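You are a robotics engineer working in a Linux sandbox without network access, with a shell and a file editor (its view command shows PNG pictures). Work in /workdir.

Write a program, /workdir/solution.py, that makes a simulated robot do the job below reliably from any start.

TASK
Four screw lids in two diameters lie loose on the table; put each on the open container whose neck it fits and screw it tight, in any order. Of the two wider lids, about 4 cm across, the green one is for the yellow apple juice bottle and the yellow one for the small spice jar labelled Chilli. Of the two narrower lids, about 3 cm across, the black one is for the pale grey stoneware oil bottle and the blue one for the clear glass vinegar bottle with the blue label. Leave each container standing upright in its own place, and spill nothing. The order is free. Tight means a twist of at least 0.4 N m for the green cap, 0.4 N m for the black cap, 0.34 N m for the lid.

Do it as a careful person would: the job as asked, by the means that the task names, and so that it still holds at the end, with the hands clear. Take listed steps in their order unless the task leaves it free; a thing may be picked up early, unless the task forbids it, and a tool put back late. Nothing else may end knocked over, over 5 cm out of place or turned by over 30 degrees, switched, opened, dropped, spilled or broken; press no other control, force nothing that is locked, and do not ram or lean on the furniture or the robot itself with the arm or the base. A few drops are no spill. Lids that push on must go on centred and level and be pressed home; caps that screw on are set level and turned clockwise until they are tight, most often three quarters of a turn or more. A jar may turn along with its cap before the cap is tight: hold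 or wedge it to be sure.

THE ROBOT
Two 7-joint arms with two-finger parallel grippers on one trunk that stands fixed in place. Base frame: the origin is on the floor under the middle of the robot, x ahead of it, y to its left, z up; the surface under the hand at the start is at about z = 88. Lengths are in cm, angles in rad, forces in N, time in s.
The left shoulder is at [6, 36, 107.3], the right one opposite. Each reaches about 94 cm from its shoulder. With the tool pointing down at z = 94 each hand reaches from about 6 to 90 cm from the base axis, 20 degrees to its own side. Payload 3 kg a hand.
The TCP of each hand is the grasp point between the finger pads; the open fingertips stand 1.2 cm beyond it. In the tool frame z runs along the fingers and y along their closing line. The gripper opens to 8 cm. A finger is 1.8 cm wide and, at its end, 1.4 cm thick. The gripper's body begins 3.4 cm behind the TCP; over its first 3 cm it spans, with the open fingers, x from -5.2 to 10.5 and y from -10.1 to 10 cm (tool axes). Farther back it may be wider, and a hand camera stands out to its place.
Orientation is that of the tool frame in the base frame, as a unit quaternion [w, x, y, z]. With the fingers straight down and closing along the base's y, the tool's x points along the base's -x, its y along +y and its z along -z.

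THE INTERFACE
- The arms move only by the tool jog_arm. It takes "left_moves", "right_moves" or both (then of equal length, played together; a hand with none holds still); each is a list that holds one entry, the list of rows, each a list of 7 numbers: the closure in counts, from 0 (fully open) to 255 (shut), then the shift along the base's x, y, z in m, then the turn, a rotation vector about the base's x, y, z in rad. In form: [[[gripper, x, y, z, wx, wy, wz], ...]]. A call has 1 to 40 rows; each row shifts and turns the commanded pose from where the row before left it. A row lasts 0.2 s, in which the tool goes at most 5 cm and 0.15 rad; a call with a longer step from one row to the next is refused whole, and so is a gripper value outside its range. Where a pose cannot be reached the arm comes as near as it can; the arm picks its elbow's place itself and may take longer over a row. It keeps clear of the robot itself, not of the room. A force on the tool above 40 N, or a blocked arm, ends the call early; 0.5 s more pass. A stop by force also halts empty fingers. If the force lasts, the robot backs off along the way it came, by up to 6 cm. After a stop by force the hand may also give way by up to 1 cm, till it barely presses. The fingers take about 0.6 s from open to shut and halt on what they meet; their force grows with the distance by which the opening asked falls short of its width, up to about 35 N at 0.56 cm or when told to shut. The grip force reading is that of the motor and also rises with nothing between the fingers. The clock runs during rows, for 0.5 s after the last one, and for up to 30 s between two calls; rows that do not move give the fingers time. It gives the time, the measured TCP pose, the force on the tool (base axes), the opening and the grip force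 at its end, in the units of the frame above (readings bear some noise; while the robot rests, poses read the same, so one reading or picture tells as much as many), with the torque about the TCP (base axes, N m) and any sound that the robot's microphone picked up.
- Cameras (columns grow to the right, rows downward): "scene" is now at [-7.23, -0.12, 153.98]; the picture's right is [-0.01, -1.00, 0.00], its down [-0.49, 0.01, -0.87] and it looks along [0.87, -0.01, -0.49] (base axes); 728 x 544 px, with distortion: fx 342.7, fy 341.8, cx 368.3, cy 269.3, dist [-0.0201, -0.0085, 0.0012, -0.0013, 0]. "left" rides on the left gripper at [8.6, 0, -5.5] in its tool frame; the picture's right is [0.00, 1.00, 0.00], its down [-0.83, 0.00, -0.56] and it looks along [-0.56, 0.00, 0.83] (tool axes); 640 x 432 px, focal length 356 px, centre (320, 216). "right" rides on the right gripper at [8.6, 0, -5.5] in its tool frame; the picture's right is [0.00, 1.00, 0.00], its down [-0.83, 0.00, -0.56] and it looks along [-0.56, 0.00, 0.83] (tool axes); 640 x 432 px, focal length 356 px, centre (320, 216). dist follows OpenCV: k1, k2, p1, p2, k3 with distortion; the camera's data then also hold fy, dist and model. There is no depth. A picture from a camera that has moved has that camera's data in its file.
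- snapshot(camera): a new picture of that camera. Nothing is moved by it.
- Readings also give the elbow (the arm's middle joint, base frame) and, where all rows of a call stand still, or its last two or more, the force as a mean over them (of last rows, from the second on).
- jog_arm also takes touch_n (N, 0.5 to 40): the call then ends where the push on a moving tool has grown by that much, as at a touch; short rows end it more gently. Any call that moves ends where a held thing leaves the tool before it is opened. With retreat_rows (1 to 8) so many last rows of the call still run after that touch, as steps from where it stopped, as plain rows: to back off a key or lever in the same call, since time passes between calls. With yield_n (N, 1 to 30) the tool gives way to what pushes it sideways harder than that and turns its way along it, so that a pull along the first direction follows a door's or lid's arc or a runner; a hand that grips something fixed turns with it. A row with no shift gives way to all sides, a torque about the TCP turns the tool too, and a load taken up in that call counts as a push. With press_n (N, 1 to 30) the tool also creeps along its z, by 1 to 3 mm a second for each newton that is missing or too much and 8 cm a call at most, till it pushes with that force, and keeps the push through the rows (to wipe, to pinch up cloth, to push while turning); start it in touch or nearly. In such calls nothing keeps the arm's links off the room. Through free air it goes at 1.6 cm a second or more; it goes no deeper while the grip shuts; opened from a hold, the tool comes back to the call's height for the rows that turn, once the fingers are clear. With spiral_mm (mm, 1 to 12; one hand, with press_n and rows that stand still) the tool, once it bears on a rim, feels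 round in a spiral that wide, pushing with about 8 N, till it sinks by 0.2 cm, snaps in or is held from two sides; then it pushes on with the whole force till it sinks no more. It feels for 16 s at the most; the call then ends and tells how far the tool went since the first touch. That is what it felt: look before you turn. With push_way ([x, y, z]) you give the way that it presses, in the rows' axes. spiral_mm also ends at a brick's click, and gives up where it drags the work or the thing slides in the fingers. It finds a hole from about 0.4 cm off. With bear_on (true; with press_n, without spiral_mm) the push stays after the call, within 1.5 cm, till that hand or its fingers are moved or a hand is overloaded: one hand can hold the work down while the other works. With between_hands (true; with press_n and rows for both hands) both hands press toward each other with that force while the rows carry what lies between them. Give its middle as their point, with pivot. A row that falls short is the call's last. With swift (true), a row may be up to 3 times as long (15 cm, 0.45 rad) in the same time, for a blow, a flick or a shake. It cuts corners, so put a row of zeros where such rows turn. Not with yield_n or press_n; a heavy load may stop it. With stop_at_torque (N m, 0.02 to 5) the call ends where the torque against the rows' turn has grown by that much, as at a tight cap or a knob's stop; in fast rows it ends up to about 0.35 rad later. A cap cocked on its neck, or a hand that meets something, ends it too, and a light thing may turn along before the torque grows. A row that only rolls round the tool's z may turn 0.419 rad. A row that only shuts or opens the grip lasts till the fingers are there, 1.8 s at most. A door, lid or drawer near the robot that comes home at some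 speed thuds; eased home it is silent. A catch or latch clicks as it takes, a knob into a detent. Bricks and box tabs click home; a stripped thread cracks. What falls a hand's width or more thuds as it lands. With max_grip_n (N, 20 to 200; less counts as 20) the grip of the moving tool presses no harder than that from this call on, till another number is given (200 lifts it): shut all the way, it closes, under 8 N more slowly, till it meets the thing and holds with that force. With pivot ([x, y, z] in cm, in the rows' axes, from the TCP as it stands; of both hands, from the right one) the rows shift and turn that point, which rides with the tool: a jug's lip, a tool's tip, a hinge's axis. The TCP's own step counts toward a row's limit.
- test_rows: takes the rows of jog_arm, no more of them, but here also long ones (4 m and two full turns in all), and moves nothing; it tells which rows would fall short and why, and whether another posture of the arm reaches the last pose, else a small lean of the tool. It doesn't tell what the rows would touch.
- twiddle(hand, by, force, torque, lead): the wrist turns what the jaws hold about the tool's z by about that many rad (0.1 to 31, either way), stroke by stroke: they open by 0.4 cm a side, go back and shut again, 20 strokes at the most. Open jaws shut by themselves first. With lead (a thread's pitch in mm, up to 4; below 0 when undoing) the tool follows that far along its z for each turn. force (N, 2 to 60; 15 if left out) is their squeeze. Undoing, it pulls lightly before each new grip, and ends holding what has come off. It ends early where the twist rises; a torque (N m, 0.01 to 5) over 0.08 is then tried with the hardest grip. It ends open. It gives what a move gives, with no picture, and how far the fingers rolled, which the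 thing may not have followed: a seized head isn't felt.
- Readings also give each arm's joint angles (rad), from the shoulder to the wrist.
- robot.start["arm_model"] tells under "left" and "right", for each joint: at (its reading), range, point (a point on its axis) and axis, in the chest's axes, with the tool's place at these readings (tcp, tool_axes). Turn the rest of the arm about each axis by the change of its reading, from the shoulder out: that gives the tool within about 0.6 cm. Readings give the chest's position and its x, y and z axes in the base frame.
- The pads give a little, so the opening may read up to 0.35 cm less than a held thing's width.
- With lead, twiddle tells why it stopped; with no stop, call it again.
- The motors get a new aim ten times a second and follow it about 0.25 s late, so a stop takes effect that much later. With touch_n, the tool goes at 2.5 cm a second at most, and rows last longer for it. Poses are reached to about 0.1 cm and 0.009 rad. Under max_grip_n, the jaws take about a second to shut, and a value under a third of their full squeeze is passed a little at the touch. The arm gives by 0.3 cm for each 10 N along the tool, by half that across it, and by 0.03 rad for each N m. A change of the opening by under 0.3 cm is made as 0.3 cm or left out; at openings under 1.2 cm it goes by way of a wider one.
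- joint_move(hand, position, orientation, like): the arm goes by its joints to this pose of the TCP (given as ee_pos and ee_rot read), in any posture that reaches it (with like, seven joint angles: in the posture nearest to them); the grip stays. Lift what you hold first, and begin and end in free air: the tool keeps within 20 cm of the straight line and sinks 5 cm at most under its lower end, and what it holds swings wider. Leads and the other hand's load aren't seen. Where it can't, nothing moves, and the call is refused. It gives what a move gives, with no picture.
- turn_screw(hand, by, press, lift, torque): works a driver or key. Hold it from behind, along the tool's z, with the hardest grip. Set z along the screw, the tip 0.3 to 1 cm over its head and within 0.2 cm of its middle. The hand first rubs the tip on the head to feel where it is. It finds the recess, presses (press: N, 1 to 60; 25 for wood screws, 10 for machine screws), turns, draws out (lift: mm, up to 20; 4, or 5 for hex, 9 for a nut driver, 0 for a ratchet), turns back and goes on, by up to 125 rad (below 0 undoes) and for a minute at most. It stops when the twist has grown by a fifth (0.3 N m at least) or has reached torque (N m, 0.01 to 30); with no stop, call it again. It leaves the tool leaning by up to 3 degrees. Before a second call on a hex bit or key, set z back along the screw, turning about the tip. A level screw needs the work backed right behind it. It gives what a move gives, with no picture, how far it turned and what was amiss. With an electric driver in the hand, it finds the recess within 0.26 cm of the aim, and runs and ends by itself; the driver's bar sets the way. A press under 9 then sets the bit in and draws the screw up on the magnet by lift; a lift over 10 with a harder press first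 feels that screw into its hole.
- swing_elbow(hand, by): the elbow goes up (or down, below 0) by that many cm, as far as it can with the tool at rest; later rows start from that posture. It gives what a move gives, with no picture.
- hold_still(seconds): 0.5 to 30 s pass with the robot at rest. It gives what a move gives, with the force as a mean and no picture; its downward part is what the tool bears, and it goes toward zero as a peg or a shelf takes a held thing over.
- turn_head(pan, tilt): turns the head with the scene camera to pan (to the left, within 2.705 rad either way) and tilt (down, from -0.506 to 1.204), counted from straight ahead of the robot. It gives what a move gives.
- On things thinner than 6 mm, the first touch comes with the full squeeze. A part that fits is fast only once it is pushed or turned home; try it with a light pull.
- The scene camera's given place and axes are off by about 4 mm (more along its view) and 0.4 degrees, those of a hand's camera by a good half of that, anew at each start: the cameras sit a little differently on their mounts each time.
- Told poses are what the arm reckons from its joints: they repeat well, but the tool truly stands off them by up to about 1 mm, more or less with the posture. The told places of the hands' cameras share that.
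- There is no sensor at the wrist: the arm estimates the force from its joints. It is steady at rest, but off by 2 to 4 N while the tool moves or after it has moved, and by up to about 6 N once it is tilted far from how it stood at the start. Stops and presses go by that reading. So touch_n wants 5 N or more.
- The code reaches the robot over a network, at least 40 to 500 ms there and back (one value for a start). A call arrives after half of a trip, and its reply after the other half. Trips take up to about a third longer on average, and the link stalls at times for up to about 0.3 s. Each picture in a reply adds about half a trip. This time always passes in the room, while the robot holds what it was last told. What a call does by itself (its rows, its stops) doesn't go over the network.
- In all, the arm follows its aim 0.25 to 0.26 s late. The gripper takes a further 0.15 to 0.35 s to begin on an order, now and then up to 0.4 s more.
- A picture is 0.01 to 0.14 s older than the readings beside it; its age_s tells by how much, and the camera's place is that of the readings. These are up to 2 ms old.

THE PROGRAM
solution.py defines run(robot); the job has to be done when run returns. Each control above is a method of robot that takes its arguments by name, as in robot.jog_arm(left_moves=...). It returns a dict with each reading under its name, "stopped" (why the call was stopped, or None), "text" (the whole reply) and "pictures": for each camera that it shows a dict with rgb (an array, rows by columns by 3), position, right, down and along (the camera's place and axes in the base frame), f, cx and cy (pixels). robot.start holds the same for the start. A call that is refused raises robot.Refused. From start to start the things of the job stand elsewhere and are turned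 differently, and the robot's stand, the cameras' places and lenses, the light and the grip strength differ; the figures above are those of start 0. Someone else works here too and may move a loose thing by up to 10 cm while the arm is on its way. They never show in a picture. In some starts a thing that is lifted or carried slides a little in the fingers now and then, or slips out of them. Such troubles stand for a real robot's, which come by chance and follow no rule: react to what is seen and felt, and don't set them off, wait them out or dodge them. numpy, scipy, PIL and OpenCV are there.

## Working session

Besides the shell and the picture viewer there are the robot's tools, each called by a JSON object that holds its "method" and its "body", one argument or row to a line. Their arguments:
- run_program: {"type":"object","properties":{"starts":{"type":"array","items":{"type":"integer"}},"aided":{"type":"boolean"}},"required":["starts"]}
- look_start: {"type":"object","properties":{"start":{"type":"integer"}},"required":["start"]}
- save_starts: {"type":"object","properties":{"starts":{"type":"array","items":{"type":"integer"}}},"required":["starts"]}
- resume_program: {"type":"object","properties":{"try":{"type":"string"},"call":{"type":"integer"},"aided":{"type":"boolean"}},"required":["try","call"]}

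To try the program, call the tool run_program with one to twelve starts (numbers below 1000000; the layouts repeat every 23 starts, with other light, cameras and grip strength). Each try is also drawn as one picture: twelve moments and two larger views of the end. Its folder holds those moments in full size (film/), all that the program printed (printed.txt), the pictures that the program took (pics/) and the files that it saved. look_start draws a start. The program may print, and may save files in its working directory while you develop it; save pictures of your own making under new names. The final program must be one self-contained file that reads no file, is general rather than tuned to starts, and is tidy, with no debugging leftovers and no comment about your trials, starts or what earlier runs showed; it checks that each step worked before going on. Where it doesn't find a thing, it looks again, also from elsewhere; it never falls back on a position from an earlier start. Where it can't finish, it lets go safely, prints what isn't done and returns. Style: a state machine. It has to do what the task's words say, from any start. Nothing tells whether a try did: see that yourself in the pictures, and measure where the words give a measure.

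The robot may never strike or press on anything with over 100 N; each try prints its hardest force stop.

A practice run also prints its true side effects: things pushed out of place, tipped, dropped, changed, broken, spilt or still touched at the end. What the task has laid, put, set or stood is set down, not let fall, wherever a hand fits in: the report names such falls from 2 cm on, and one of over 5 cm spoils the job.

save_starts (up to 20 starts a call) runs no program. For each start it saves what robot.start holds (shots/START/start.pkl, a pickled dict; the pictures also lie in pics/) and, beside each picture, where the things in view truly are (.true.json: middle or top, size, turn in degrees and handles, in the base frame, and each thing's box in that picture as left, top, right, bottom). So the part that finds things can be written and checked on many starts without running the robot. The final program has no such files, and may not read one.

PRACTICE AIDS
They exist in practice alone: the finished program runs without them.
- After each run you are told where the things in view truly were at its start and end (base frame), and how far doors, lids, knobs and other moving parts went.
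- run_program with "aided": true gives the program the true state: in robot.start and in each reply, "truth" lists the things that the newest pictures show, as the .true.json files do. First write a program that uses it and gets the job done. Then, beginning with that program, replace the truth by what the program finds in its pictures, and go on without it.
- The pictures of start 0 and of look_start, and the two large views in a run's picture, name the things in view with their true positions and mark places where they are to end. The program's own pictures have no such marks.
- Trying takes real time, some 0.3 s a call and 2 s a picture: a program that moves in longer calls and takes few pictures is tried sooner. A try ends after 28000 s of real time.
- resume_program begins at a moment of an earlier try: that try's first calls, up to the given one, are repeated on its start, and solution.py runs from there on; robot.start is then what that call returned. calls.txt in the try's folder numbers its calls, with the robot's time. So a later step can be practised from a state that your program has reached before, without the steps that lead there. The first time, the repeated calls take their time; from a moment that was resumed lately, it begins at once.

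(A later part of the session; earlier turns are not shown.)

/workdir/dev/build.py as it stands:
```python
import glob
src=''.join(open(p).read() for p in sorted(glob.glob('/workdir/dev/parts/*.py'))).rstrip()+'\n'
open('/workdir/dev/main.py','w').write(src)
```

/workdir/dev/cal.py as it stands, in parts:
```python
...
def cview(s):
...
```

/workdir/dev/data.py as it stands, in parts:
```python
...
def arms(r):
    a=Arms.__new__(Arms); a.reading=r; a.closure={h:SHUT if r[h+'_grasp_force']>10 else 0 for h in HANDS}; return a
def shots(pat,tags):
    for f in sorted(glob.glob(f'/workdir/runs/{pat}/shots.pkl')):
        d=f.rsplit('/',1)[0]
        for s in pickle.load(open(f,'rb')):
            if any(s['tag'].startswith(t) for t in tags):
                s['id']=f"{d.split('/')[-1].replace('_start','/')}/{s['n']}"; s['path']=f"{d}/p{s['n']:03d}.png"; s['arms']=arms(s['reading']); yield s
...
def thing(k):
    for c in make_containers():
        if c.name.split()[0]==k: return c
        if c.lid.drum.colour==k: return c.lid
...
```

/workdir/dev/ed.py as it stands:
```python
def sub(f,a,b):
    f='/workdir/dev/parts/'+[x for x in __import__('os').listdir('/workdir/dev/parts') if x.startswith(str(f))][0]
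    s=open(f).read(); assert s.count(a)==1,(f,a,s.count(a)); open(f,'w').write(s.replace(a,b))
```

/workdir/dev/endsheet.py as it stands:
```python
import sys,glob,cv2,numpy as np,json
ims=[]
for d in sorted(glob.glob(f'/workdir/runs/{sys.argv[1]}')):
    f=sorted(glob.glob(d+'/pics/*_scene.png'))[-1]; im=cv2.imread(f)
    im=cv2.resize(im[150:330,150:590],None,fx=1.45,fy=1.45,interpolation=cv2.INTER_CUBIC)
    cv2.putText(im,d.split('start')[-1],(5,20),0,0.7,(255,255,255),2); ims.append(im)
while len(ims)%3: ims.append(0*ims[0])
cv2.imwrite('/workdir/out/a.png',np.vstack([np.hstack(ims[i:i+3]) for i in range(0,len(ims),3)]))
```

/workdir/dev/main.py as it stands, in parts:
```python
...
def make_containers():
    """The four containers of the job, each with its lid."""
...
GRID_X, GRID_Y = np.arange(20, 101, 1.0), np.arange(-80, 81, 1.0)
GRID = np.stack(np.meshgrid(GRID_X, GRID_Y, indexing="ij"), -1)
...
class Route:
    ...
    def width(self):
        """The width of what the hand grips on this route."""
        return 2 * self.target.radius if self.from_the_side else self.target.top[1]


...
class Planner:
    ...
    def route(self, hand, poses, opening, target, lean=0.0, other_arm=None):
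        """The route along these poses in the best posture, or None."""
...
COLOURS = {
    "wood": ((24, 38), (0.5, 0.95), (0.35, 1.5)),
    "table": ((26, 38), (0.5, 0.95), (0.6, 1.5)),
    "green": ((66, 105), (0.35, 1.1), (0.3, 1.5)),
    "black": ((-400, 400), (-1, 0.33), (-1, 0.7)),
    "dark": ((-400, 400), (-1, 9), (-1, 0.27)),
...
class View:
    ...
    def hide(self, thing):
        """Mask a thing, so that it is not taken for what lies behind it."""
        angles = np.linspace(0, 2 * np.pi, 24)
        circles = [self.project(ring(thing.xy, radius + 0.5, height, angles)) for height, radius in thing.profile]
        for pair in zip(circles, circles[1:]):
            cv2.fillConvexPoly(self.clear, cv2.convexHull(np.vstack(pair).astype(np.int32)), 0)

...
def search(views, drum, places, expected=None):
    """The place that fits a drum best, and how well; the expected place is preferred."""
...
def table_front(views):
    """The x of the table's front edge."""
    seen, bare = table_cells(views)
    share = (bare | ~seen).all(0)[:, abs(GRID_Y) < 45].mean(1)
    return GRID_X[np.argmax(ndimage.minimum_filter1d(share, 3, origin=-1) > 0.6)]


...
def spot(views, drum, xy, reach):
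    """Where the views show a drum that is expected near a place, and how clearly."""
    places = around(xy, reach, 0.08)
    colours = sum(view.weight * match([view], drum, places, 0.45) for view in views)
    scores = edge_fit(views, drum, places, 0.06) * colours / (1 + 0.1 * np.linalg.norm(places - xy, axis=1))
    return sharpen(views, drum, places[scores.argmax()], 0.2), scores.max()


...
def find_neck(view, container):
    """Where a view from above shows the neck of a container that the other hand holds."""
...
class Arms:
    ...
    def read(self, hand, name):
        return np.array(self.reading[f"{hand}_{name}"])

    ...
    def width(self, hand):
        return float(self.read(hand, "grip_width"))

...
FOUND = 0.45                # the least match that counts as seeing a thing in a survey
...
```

```bash
cd /workdir/dev; for f in t33 t34 t35 t36 t37 t38 t39; do echo "== $f"; head -c 700 $f.py; echo; done; cat data.py
```

```text
== t33
import pickle,numpy as np
np.set_printoptions(precision=2,suppress=True,linewidth=200)
D=pickle.load(open('/workdir/out/sv.pkl','rb'))
def rep(n,f):
    e=np.array([np.linalg.norm(f(d)-d['p']) for d in D]); print(n,len(e),np.percentile(e,[50,80,95,99,100]),[(D[i]['name'],D[i]['thing'][:5]) for i in np.argsort(-e)[:4]])
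rep('search',lambda d:d['xy']); rep('now',lambda d:d['sh'])
for w in (1,.5,.3,.15):
    rep('EM %.2f'%w,lambda d:d['pl'][sum(k*e*m for k,e,m in zip((w,1,1),d['E'],d['M'])).argmax()])
    rep('E*M %.2f'%w,lambda d:d['pl'][(sum(k*e for k,e in zip((w,1,1),d['E']))*sum(k*e for k,e in zip((w,1,1),d['M']))).argmax()])
rep('scene',lambda d:d['pl'][(d['E'][0]*d['M'][0]).argmax()])
b=n
== t34
import pickle,numpy as np,collections
np.set_printoptions(precision=2,suppress=True,linewidth=200)
D=pickle.load(open('/workdir/out/sv.pkl','rb')); G=collections.defaultdict(list)
for d in D: G[d['name']].append(d)
A=[];B=[]
for n,g in G.items():
    fin=np.array([d['pl'][(sum(k*e for k,e in zip((.3,1,1),d['E']))*sum(k*e for k,e in zip((.3,1,1),d['M']))).argmax()] for d in g])
    sc=np.array([d['pl'][(d['E'][0]*d['M'][0]).argmax()] for d in g]); p=np.array([d['p'] for d in g])
    m=np.median(fin-sc,0); a=np.linalg.norm(sc-p,axis=1)[4:]; b=np.linalg.norm(sc+m-p,axis=1)[4:]; A+=list(a);B+=list(b)
    if a.max()>1.3: print(n,m,a,b)
print(np.percentile(A,[50,80,95,100]),np.percentile(B,[50,80,
== t35
from cal import *
import json,collections,time
L=json.load(open('layouts.json'))
st=collections.defaultdict(list); T=[]
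for f in sorted(glob.glob(f'/workdir/runs/{sys.argv[1]}/shots.pkl')):
    A=list(shots(f.split('/')[-2],('survey',)))
    trip=[A[i:i+3] for i in range(len(A)-2) if [s['cam'] for s in A[i:i+3]]==['scene','left','right'] and A[i+2]['n']-A[i]['n']==2]
    for S in trip[:8]:
        if not S[2]['truth']: continue
        tr={n:t['centre'] for n,t in S[2]['truth'].items()}; vs=[cview(s) for s in S]; cs=make_containers(); todo=[]
        for c in cs:
            k=c.name.split()[0]
            if k in tr and c.lid.drum.colour in tr:
                c.capped=tr[c.lid.drum.colour]
== t36
from cal import *
import time
ims=[]
for run in ('025_start100','025_start103'):
    S=list(shots(run,('survey',)))[-3:]; vs=[cview(s) for s in S]
    j=Job.__new__(Job); j.layout=Layout(); j.held=dict.fromkeys(HANDS)
    print(run,j.find_things(vs),j.layout.front)
    for c in j.layout.containers:
        print(c.name,c.xy,c.lid.xy,S[2]['truth'].get(c.lid.drum.colour,{}).get('centre'))
        if c.lid.xy is not None:
            t=time.time(); _,st=next_step(j.layout,[c]); print('   ',type(st).__name__,getattr(st,'target',c).name,getattr(st,'lean',None),time.time()-t)
    ims.append(cv2.imread(S[0]['path'])[100:400])
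cv2.imwrite('/workdir/out/a.png',cv2.resize(np.vstack(ims),None,fx=1.6,fy
== t37
from cal import *
ims=[]
for s in shots('026*',('fetch:black',)):
    v=cview(s); t=s['truth']['black']; lid=thing('black'); xy,sc=spot([v],lid.drum,np.array(t['centre'][:2]),4); print(s['id'],t['tilt'],t['yaw'],xy-t['centre'][:2],sc,match([v],lid.drum,xy[None],.45),edge_fit([v],lid.drum,xy[None],.06))
    im=cv2.imread(s['path'])
    for p in v.project(next(v.outline(lid.drum,xy[None],0,15))[0]): cv2.circle(im,tuple(p.astype(int)),1,(0,255,0),-1)
    ims.append(im[60:360,170:470])
sheet(ims,'/workdir/out/a.png',3,1)

== t38
from t1 import *
n=bad=0; T=[]
for k in range(23):
    lay=mk(k)
    for c in lay.containers:
        for h in HANDS:
            for lean in SCREW_LEANS:
                r=Planner(lay,0.9).fetch(c.lid,h,lean)
                if not r: continue
                xy=c.lid.xy; c.lid.xy=None; t=time.time(); p=first_plan(lay,lambda P:P.put_down(r)); T.append(time.time()-t); c.lid.xy=xy; n+=1
                if not p: bad+=1; print(k,c.name,h,lean)
print(n,bad,np.mean(T),max(T))

== t39
import glob,re,numpy as np
np.set_printoptions(precision=2,suppress=True,linewidth=200)
free=[];fin=[]
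for f in sorted(sum((glob.glob(f'/workdir/runs/{p}/log.txt') for p in ('017*','020*','022*','026*','027*')),[])):
    seq=[];tag='';seqs=[]
    for l in open(f):
        if l[0]!=' ':
            w=l.split(); t=w[2] if len(w)>2 else ''
            if t!='tighten' and seq: seqs.append((seq,t)); seq=[]
            tag=t
        elif '# tw' in l and tag=='tighten':
            w=l.split()
            if len(w)>5: seq.append((w[2],float(w[4]),float(w[5])))
    for s,nxt in seqs:
        tw=np.array([x[1] for x in s]); yaw=np.array([x[2] for x in s]); rel=tw[2:14]-tw[:2].mean(); adv=(-np.diff(ya
import sys,glob,pickle,cv2,numpy as np
import main
from main import *
np.set_printoptions(precision=2,suppress=True,linewidth=200)
class R:
    def __init__(s,r): s.start=r
def arms(r):
    a=Arms.__new__(Arms); a.reading=r; a.closure={h:SHUT if r[h+'_grasp_force']>10 else 0 for h in HANDS}; return a
def shots(pat,tags):
    for f in sorted(glob.glob(f'/workdir/runs/{pat}/shots.pkl')):
        d=f.rsplit('/',1)[0]
        for s in pickle.load(open(f,'rb')):
            if any(s['tag'].startswith(t) for t in tags):
                s['id']=f"{d.split('/')[-1].replace('_start','/')}/{s['n']}"; s['path']=f"{d}/p{s['n']:03d}.png"; s['arms']=arms(s['reading']); yield s
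def pic(s): return dict(s['pic'],rgb=cv2.imread(s['path'])[...,::-1].copy())
def view(s): return View(pic(s),np.vstack([s['arms'].balls(h) for h in (HANDS if s['tag'].startswith('survey') else [s['cam']])]))
def thing(k):
    for c in make_containers():
        if c.name.split()[0]==k: return c
        if c.lid.drum.colour==k: return c.lid
def sheet(ims,path,cols=3,scale=0.66):
    ims=[cv2.resize(i,None,fx=scale,fy=scale,interpolation=cv2.INTER_AREA) for i in ims]
    while len(ims)%cols: ims.append(0*ims[0])
    cv2.imwrite(path,np.vstack([np.hstack(ims[i:i+cols]) for i in range(0,len(ims),cols)]))
```

```bash
cd /workdir/dev; cat cal.py | head -30; cat > t42.py <<'EOF'
"""first surveys of the unaided runs, with two sets of colours"""
import sys,json,re
from cal import *
if sys.argv[1]=='b':
    COLOURS.update({'black':((-400,400),(-1,0.45),(-1,0.7)),'juice':((40,68),(0.2,0.62),(0.9,9))})
st={}
for f in sorted(glob.glob('/workdir/runs/*/shots.pkl')):
    run=f.split('/')[-2]
    if int(run[:3])<17: continue
    A=list(shots(run,('survey',)))
    trip=[A[i:i+3] for i in range(len(A)-2) if [s['cam'] for s in A[i:i+3]]==['scene','left','right'] and A[i+2]['n']-A[i]['n']==2]
    for S in trip[:1]:
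        tr={n:t['centre'] for n,t in S[2]['truth'].items()}
        if len(tr)<8 or S[0]['n']>10: continue
        vs=[cview(s) for s in S]
        front=table_front(vs); places=GRID[(GRID_X>front)&(GRID_X<85)][:,abs(GRID_Y)<65].reshape(-1,2)
        cs=make_containers()
        for t in cs+[c.lid for c in cs]:
            k=t.drum.colour if isinstance(t,Lid) else t.name.split()[0]
            xy,sc=search(vs,t.look,places); e=np.linalg.norm(xy-tr[k][:2])
            far=places[np.linalg.norm(places-tr[k][:2],axis=1)>5]
            st.setdefault(k,[]).append((sc,e,search(vs,t.look,far)[1] if k in('apple','black') else 0,run))
            t.xy=xy
            if sc>FOUND:
                for v in vs: v.hide(t)
for k in ('apple','black'):
    r=st[k]; print(k,len(r),'pos',np.sort([x[0] for x in r])[:8],'wrong',[(x[3],round(x[0],2)) for x in r if x[1]>2],'neg',np.sort([x[2] for x in r])[::-1][:8])
EOF
export OMP_NUM_THREADS=1 OPENBLAS_NUM_THREADS=1; (time python3 t42.py a > /tmp/a.txt) 2>&1 & python3 t42.py b > /tmp/b.txt; wait; cat /tmp/a.txt /tmp/b.txt
```

```text
from data import *
_c={}
def cview(s):
    v=view(s); h=s['cam']
    if h!='scene':
        d=s['path'].rsplit('/',1)[0]
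        if (d,h) not in _c:
            s0=next(x for x in shots(d.rsplit('/',1)[1],('',)) if x['cam']==h); _c[d,h]=mount_error(view(s0),s0['arms'].tool(h),s0['arms'].width(h))
        v.position=v.position+s['arms'].tool(h)[:3,:3]@_c[d,h]
    else: v.weight=SCENE_WEIGHT
    return v

real	0m54.468s
user	0m53.290s
sys	0m0.248s
apple 27 pos [0.5  0.63 0.64 0.65 0.65 0.67 0.68 0.68] wrong [] neg [0.42 0.4  0.39 0.39 0.39 0.37 0.37 0.36]
black 27 pos [0.61 0.61 0.68 0.69 0.71 0.71 0.71 0.72] wrong [] neg [0.57 0.54 0.53 0.5  0.46 0.43 0.43 0.42]
apple 27 pos [0.58 0.62 0.64 0.66 0.67 0.7  0.7  0.71] wrong [('033_start223', np.float32(0.67))] neg [0.41 0.35 0.34 0.34 0.34 0.34 0.34 0.34]
black 27 pos [0.7  0.72 0.73 0.76 0.77 0.77 0.78 0.8 ] wrong [] neg [0.58 0.54 0.53 0.52 0.48 0.45 0.45 0.43]
```

```bash
cd /workdir/dev; cat > t43.py <<'EOF'
import sys,json,re
from cal import *
base=dict(COLOURS); V={'a':{},'b':{'juice':((40,68),(0.2,0.62),(0.9,9))},'c':{'juice':((41,68),(0.2,0.62),(0.6,9))},'d':{'juice':((41,68),(0.2,0.58),(0.8,9))}}
st={}
for f in sorted(glob.glob('/workdir/runs/*/shots.pkl')):
    run=f.split('/')[-2]
    if int(run[:3])<17: continue
    A=list(shots(run,('survey',)))
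    trip=[A[i:i+3] for i in range(len(A)-2) if [s['cam'] for s in A[i:i+3]]==['scene','left','right'] and A[i+2]['n']-A[i]['n']==2]
    for S in trip[:1]:
        tr={n:t['centre'] for n,t in S[2]['truth'].items()}
        if len(tr)<8 or S[0]['n']>10: continue
        vs=[cview(s) for s in S]
        front=table_front(vs); places=GRID[(GRID_X>front)&(GRID_X<85)][:,abs(GRID_Y)<65].reshape(-1,2)
        cs=make_containers(); cs[0].xy=np.array(tr['oil'][:2])
        for v in vs: v.hide(cs[0])
        for n,c in V.items():
            COLOURS.update(base); COLOURS.update(c)
            for v in vs: v.maps={}
            xy,sc=search(vs,cs[1].look,places); p=spot(vs,cs[1].look,xy,2.4)[0]
            st.setdefault(n,[]).append((np.linalg.norm(xy-tr['apple'][:2]),np.linalg.norm(p-tr['apple'][:2]),sc))
for n,r in st.items():
    r=np.array(r); print(n,np.sort(r[:,0])[::-1][:6],np.sort(r[:,1])[::-1][:6],np.sort(r[:,2])[:5])
EOF
export OMP_NUM_THREADS=1 OPENBLAS_NUM_THREADS=1; time python3 t43.py
```

```text
a [1.53 1.06 0.8  0.78 0.5  0.45] [0.4  0.34 0.3  0.25 0.23 0.23] [0.5  0.63 0.64 0.65 0.65]
b [2.02 1.06 0.8  0.67 0.36 0.36] [0.4  0.34 0.29 0.25 0.24 0.24] [0.58 0.62 0.64 0.66 0.67]
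c [1.53 1.12 0.8  0.78 0.36 0.36] [0.4  0.34 0.3  0.25 0.24 0.24] [0.58 0.65 0.65 0.68 0.68]
d [2.02 1.06 0.85 0.8  0.5  0.36] [0.4  0.34 0.3  0.25 0.24 0.24] [0.53 0.6  0.61 0.63 0.64]
real	1m10.001s
user	1m11.160s
sys	0m1.885s
```

```bash
cd /workdir/dev; cat > /tmp/e.py <<'EOF'
from ed import sub
sub(50, '''"black": ((-400, 400), (-1, 0.33), (-1, 0.7)),''', '''"black": ((-400, 400), (-1, 0.45), (-1, 0.7)),''')
sub(50, '''"juice": ((43, 68)''', '''"juice": ((40, 68)''')
sub(70, '''        route = self.held[hand]
        return route is not None and abs(self.arms.width(hand) + 0.12 - route.width) < 0.45
''', '''        route, firm = self.held[hand], self.arms.read(hand, "grasp_force") > 10
        return route is not None and firm and abs(self.arms.width(hand) + 0.12 - route.width) < 0.45
''')
EOF
PYTHONPATH=. python3 /tmp/e.py; python3 build.py; grep -n '"black"' main.py; ls t*.py | xargs grep -l find_neck
```

```text
150:                  lid=lid("black", 1.6, 1.6, 0.4, "dark"), collar=Drum(1.6, 19.7, 20.0, "black")),
719:    "black": ((-400, 400), (-1, 0.45), (-1, 0.7)),
t17.py
```

```bash
cd /workdir/dev; cat > t44.py <<'EOF'
from cal import *
R={0.33:[],0.45:[]}
for s in shots('*',('seat:oil',)):
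    if 'oil' not in s['truth']: continue
    c=thing('oil'); p=np.array(s['truth']['oil']['centre'][:2])
    for k in R:
        COLOURS['black']=((-400,400),(-1,k),(-1,0.7)); v=cview(s); c.xy=p+(0.3,-0.2)
        R[k].append(np.linalg.norm(find_neck(v,c)-p))
for k,r in R.items(): print(k,len(r),np.percentile(r,[50,80,95,100]))
EOF
export OMP_NUM_THREADS=1 OPENBLAS_NUM_THREADS=1; time python3 t44.py; cp main.py ../solution.py
```

```text
0.33 66 [0.11 0.14 0.24 0.34]
0.45 66 [0.12 0.14 0.21 0.25]
real	0m7.540s
user	0m7.182s
sys	0m0.269s
```

{"method": "run_program", "body": {
  "starts": [224,225,226,227,228,229,230,231,232,233,234,235]
}}

```text
start 224: the program ran to its end; ended at 604 s after 261 calls; force stops 0; side effects: none; picture: runs/034_start224/film.png
truly, at the start (base frame, cm): apple juice bottle middle [60.2, 36.8, 97.9], turned -117.0 degrees; stoneware oil bottle middle [57.1, 17.0, 98.6], turned -92.0 degrees; condiment bottle middle [57.8, -26.0, 99.6], turned -33.0 degrees; spice jar middle [57.4, 0.6, 93.0], turned 147.0 degrees; lid middle [50.0, -4.0, 88.9], turned -90.0 degrees; lid middle [50.0, -18.0, 88.9], turned -90.0 degrees; black cap middle [50.0, 10.0, 88.8], turned -90.0 degrees
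truly, at the end (base frame, cm): apple juice bottle middle [60.2, 36.9, 97.9], turned -115.0 degrees; stoneware oil bottle middle [57.2, 17.1, 98.6], turned -96.0 degrees; condiment bottle middle [57.8, -25.9, 99.6], turned -35.0 degrees; spice jar middle [56.7, -1.1, 93.0], turned 156.0 degrees; lid middle [57.8, -25.9, 110.7], turned 138.0 degrees; green cap middle [60.2, 36.9, 107.4], turned -110.0 degrees; black cap middle [57.2, 17.1, 108.9], turned 103.0 degrees

start 225: the program ran to its end; ended at 729 s after 312 calls; force stops 0; side effects: none; picture: runs/034_start225/film.png
truly, at the start (base frame, cm): apple juice bottle middle [58.4, 24.3, 97.9], turned -37.0 degrees; stoneware oil bottle middle [60.3, 7.9, 98.6], turned -62.0 degrees; condiment bottle middle [57.8, -17.9, 99.6], turned -125.0 degrees; spice jar middle [46.9, -11.8, 93.0], turned 107.0 degrees; lid middle [50.0, -18.0, 88.9], turned -90.0 degrees; lid middle [50.0, -4.0, 88.9], turned -90.0 degrees; green cap middle [50.0, 25.0, 88.8], turned -90.0 degrees; red cherry middle [76.1, 36.7, 89.6], turned -149.0 degrees; red cherry middle [75.5, 39.3, 89.6], turned 160.0 degrees; red cherry middle [78.4, 35.4, 89.6], turned -90.0 degrees; red cherry middle [77.3, 41.3, 89.6], turned 110.0 degrees; red cherry middle [78.5, 38.4, 89.6], turned -100.0 degrees; white cherry bowl middle [78.5, 38.5, 90.1], turned -90.0 degrees; red cherry middle [80.8, 36.6, 89.6], turned -41.0 degrees; red cherry middle [79.9, 41.0, 89.6], turned 55.0 degrees; red cherry middle [81.8, 39.3, 89.6], turned 11.0 degrees
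truly, at the end (base frame, cm): apple juice bottle middle [58.4, 24.3, 97.9], turned -39.0 degrees; stoneware oil bottle middle [60.2, 8.0, 98.6], turned -63.0 degrees; condiment bottle middle [58.0, -17.9, 99.6], turned -131.0 degrees; spice jar middle [47.4, -11.9, 93.0], turned 99.0 degrees; green cap middle [58.4, 24.3, 107.3], turned -122.0 degrees; lid middle [58.0, -17.9, 110.7], turned -52.0 degrees; lid middle [47.4, -11.9, 97.4], turned -17.0 degrees; black cap middle [60.2, 8.0, 108.9], turned 179.0 degrees

start 226: the program ran to its end; ended at 835 s after 311 calls; force stops 0; side effects: none; picture: runs/034_start226/film.png
truly, at the start (base frame, cm): apple juice bottle middle [53.7, 44.2, 97.9], turned -56.0 degrees; stoneware oil bottle middle [59.3, 20.7, 98.6], turned -122.0 degrees; condiment bottle middle [54.5, -37.5, 99.6], turned -49.0 degrees; spice jar middle [56.8, 1.2, 93.0], turned -66.0 degrees; green cap middle [50.0, 25.0, 88.8], turned -90.0 degrees; black cap middle [50.0, 10.0, 88.8], turned -90.0 degrees; lid middle [50.0, -18.0, 88.9], turned -90.0 degrees; lid middle [50.0, -4.0, 88.9], turned -90.0 degrees
truly, at the end (base frame, cm): apple juice bottle middle [53.8, 44.3, 97.9], turned -61.0 degrees; stoneware oil bottle middle [59.3, 20.6, 98.6], turned -122.0 degrees; condiment bottle middle [54.5, -37.6, 99.6], turned -48.0 degrees; spice jar middle [56.7, 1.1, 93.0], turned -67.0 degrees; lid middle [54.5, -37.6, 110.7], turned 167.0 degrees; green cap middle [53.8, 44.3, 107.4], turned -94.0 degrees; black cap middle [59.3, 20.6, 108.9], turned 65.0 degrees
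SEAT: the yellow lid has slid in the fingers

start 227: the program ran to its end; ended at 634 s after 259 calls; force stops 0; side effects: none; picture: runs/034_start227/film.png
truly, at the start (base frame, cm): apple juice bottle middle [57.7, 36.4, 97.9], turned -169.0 degrees; stoneware oil bottle middle [56.0, 14.5, 98.6], turned -51.0 degrees; condiment bottle middle [41.2, -35.0, 99.6], turned -1.0 degrees; spice jar middle [50.1, -2.6, 93.0], turned 42.0 degrees; green cap middle [45.0, 20.0, 88.8], turned -90.0 degrees; lid middle [45.0, -23.0, 88.9], turned -90.0 degrees
truly, at the end (base frame, cm): apple juice bottle middle [57.7, 36.5, 97.9], turned -170.0 degrees; stoneware oil bottle middle [56.0, 14.4, 98.6], turned -52.0 degrees; condiment bottle middle [41.2, -34.9, 99.6], turned -1.0 degrees; spice jar middle [50.1, -2.5, 93.0], turned 42.0 degrees; lid middle [41.2, -34.9, 110.7], turned 159.0 degrees; green cap middle [57.7, 36.5, 107.3], turned -102.0 degrees; black cap middle [56.0, 14.4, 108.9], turned 143.0 degrees

start 228: the program ran to its end; ended at 664 s after 325 calls; force stops 0; side effects: none; picture: runs/034_start228/film.png
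truly, at the start (base frame, cm): apple juice bottle middle [44.2, 32.0, 97.9], turned -97.0 degrees; stoneware oil bottle middle [59.8, 26.5, 98.6], turned -152.0 degrees; condiment bottle middle [60.3, -16.8, 99.6], turned 64.0 degrees; spice jar middle [58.9, -8.2, 93.0], turned -154.0 degrees; lid middle [50.0, -23.0, 88.9], turned -90.0 degrees; lid middle [50.0, -9.0, 88.9], turned -90.0 degrees
truly, at the end (base frame, cm): apple juice bottle middle [44.2, 32.0, 97.9], turned -98.0 degrees; stoneware oil bottle middle [59.7, 26.5, 98.6], turned -153.0 degrees; condiment bottle middle [60.2, -16.8, 99.6], turned 64.0 degrees; spice jar middle [59.3, -8.2, 93.0], turned -165.0 degrees; green cap middle [44.2, 32.0, 107.4], turned -111.0 degrees; black cap middle [59.7, 26.5, 108.9], turned -111.0 degrees; lid middle [60.2, -16.8, 110.7], turned -46.0 degrees

start 229: the program ran to its end; ended at 728 s after 300 calls; force stops 0; side effects: none; picture: runs/034_start229/film.png
truly, at the start (base frame, cm): apple juice bottle middle [49.1, 39.8, 97.9], turned -68.0 degrees; stoneware oil bottle middle [58.8, 19.9, 98.6], turned -51.0 degrees; condiment bottle middle [55.0, -30.4, 99.6], turned -23.0 degrees; spice jar middle [59.5, -21.9, 93.0], turned 91.0 degrees; green cap middle [50.0, 30.0, 88.8], turned -90.0 degrees; black cap middle [50.0, 15.0, 88.8], turned -90.0 degrees; lid middle [50.0, -13.0, 88.9], turned -90.0 degrees; lid middle [50.0, 1.0, 88.9], turned -90.0 degrees
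truly, at the end (base frame, cm): apple juice bottle middle [48.4, 40.1, 97.9], turned -72.0 degrees; stoneware oil bottle middle [58.8, 19.9, 98.6], turned -52.0 degrees; condiment bottle middle [55.0, -30.3, 99.6], turned -23.0 degrees; spice jar middle [59.4, -22.3, 93.0], turned 79.0 degrees; green cap middle [48.4, 40.1, 107.3], turned 93.0 degrees; lid middle [55.0, -30.3, 110.7], turned 176.0 degrees; black cap middle [58.8, 19.9, 108.8], turned 40.0 degrees; lid middle [59.4, -22.3, 97.5], turned 133.0 degrees

start 230: the program ran to its end; ended at 787 s after 325 calls; force stops 0; side effects: none; picture: runs/034_start230/film.png
truly, at the start (base frame, cm): apple juice bottle middle [52.1, 32.7, 97.9], turned 63.0 degrees; stoneware oil bottle middle [64.7, 5.4, 98.6], turned -95.0 degrees; condiment bottle middle [65.5, -31.7, 99.6], turned -151.0 degrees; spice jar middle [61.1, -22.2, 93.0], turned -138.0 degrees; lid middle [55.0, -23.0, 88.9], turned -90.0 degrees; lid middle [55.0, -9.0, 88.9], turned -90.0 degrees; green cap middle [55.0, 20.0, 88.8], turned -90.0 degrees
truly, at the end (base frame, cm): apple juice bottle middle [52.2, 32.6, 97.9], turned 63.0 degrees; stoneware oil bottle middle [64.6, 4.9, 98.6], turned -100.0 degrees; condiment bottle middle [65.4, -31.6, 99.6], turned -152.0 degrees; spice jar middle [61.0, -22.2, 93.0], turned -153.0 degrees; green cap middle [52.2, 32.6, 107.3], turned -105.0 degrees; lid middle [65.4, -31.6, 110.7], turned -173.0 degrees

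start 231: the program ran to its end; ended at 650 s after 279 calls; force stops 0; side effects: none; picture: runs/034_start231/film.png
truly, at the start (base frame, cm): apple juice bottle middle [54.5, 34.2, 97.9], turned 88.0 degrees; stoneware oil bottle middle [60.2, 5.6, 98.6], turned 96.0 degrees; condiment bottle middle [53.0, -34.8, 99.6], turned 36.0 degrees; spice jar middle [49.1, -12.2, 93.0], turned 35.0 degrees; green cap middle [50.0, 25.0, 88.8], turned -90.0 degrees; black cap middle [50.0, 10.0, 88.8], turned -90.0 degrees; lime middle [85.0, -29.5, 92.4], turned -87.0 degrees; lid middle [50.0, -18.0, 88.9], turned -90.0 degrees; lime middle [88.3, -24.2, 92.5], turned -92.0 degrees; lime middle [86.4, -37.1, 92.5], turned -90.0 degrees; green apple middle [91.1, -31.5, 93.5], turned -90.0 degrees; parsley bunch middle [90.0, -59.1, 107.7], turned -90.0 degrees; lid middle [50.0, -4.0, 88.9], turned -90.0 degrees; lime middle [96.4, -33.7, 96.1], turned -75.0 degrees
truly, at the end (base frame, cm): apple juice bottle middle [54.5, 34.3, 97.9], turned 88.0 degrees; stoneware oil bottle middle [60.2, 5.5, 98.6], turned 96.0 degrees; condiment bottle middle [52.9, -34.8, 99.6], turned 36.0 degrees; spice jar middle [49.1, -12.3, 93.0], turned 32.0 degrees; lid middle [52.9, -34.8, 110.7], turned 85.0 degrees; green cap middle [54.5, 34.3, 107.4], turned -149.0 degrees; lid middle [49.1, -12.3, 97.4], turned -51.0 degrees

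start 232: the program ran to its end; ended at 807 s after 314 calls; force stops 0; side effects: none; picture: runs/034_start232/film.png
truly, at the start (base frame, cm): apple juice bottle middle [60.8, 17.3, 97.9], turned -3.0 degrees; stoneware oil bottle middle [61.7, 2.6, 98.6], turned -3.0 degrees; condiment bottle middle [59.9, -41.3, 99.6], turned 164.0 degrees; spice jar middle [56.6, -15.5, 93.0], turned 22.0 degrees; lid middle [50.0, -23.0, 88.9], turned -90.0 degrees; lid middle [50.0, -9.0, 88.9], turned -90.0 degrees; green cap middle [50.0, 20.0, 88.8], turned -90.0 degrees; black cap middle [50.0, 5.0, 88.8], turned -90.0 degrees
truly, at the end (base frame, cm): apple juice bottle middle [60.8, 17.3, 97.9], turned -4.0 degrees; stoneware oil bottle middle [61.6, 2.6, 98.6], turned -5.0 degrees; condiment bottle middle [60.5, -41.5, 99.6], turned 169.0 degrees; spice jar middle [56.7, -15.5, 93.0], turned 20.0 degrees; lid middle [60.5, -41.5, 110.7], turned 121.0 degrees; green cap middle [60.8, 17.3, 107.4], turned -11.0 degrees

start 233: the program ran to its end; ended at 782 s after 321 calls; force stops 0; side effects: none; picture: runs/034_start233/film.png
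truly, at the start (base frame, cm): apple juice bottle middle [61.5, 28.4, 97.9], turned -21.0 degrees; stoneware oil bottle middle [56.8, 13.3, 98.6], turned -84.0 degrees; condiment bottle middle [56.7, -31.8, 99.6], turned 168.0 degrees; spice jar middle [56.1, -16.6, 93.0], turned 38.0 degrees; lid middle [50.0, -18.0, 88.9], turned -90.0 degrees; green cap middle [50.0, 25.0, 88.8], turned -90.0 degrees; black cap middle [50.0, 10.0, 88.8], turned -90.0 degrees; lid middle [50.0, -4.0, 88.9], turned -90.0 degrees; lime middle [85.0, -29.5, 92.4], turned -87.0 degrees; lime middle [88.3, -24.2, 92.5], turned -92.0 degrees
truly, at the end (base frame, cm): apple juice bottle middle [61.5, 28.2, 97.9], turned -22.0 degrees; stoneware oil bottle middle [56.7, 13.2, 98.6], turned -84.0 degrees; condiment bottle middle [56.7, -31.8, 99.6], turned 168.0 degrees; spice jar middle [56.1, -16.7, 93.0], turned 34.0 degrees; lid middle [56.7, -31.8, 110.7], turned -134.0 degrees; green cap middle [61.5, 28.2, 107.4], turned 138.0 degrees; black cap middle [56.7, 13.2, 108.9], turned 171.0 degrees; lid middle [56.1, -16.7, 97.4], turned -152.0 degrees

start 234: the program ran to its end; ended at 560 s after 257 calls; force stops 0; side effects: none; picture: runs/034_start234/film.png
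truly, at the start (base frame, cm): apple juice bottle middle [54.5, 39.1, 97.9], turned -91.0 degrees; stoneware oil bottle middle [58.6, 22.9, 98.6], turned -49.0 degrees; condiment bottle middle [54.8, -28.1, 99.6], turned 114.0 degrees; spice jar middle [45.1, 2.1, 93.0], turned 0.0 degrees
truly, at the end (base frame, cm): apple juice bottle middle [54.4, 39.2, 97.9], turned -91.0 degrees; stoneware oil bottle middle [58.6, 22.9, 98.6], turned -50.0 degrees; condiment bottle middle [54.8, -28.1, 99.6], turned 114.0 degrees; spice jar middle [45.1, 2.1, 93.0], turned 1.0 degrees; lid middle [54.8, -28.1, 110.7], turned 126.0 degrees; green cap middle [54.4, 39.2, 107.3], turned -138.0 degrees; black cap middle [58.6, 22.9, 108.8], turned -43.0 degrees

start 235: the program ran to its end; ended at 717 s after 333 calls; force stops 0; side effects: none; picture: runs/034_start235/film.png
truly, at the start (base frame, cm): apple juice bottle middle [61.2, 26.2, 97.9], turned 23.0 degrees; stoneware oil bottle middle [57.1, 16.4, 98.6], turned -3.0 degrees; condiment bottle middle [52.9, -36.3, 99.6], turned 106.0 degrees; spice jar middle [56.1, 8.8, 93.0], turned 3.0 degrees; lid middle [50.0, -18.0, 88.9], turned -90.0 degrees; lid middle [50.0, -4.0, 88.9], turned -90.0 degrees
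truly, at the end (base frame, cm): apple juice bottle middle [61.3, 26.2, 97.9], turned 23.0 degrees; stoneware oil bottle middle [57.2, 16.3, 98.6], turned -6.0 degrees; condiment bottle middle [52.7, -36.3, 99.6], turned 106.0 degrees; spice jar middle [56.1, 8.8, 93.0], turned 2.0 degrees; lid middle [52.7, -36.3, 110.7], turned 101.0 degrees; green cap middle [61.3, 26.2, 107.4], turned -114.0 degrees; black cap middle [57.2, 16.3, 108.9], turned -23.0 degrees
```

```bash
cd /workdir/dev; sed -i 's/im\[150:330,150:590\],None,fx=1.45,fy=1.45/im[140:340,110:630],None,fx=1.25,fy=1.25/' endsheet.py; python3 endsheet.py '034*'; cat ../runs/034*/printed.txt; ls ../runs/034_start224 ../runs/034_start224/film
```

```text
SEAT: the yellow lid has slid in the fingers
../runs/034_start224:
calls.txt
film
film.png
pics
printed.txt
solution.py

../runs/034_start224/film:
00_0s.png
01_27s.png
02_68s.png
03_93s.png
04_124s.png
05_160s.png
06_215s.png
07_276s.png
08_338s.png
09_419s.png
10_567s.png
11_604s.png
```

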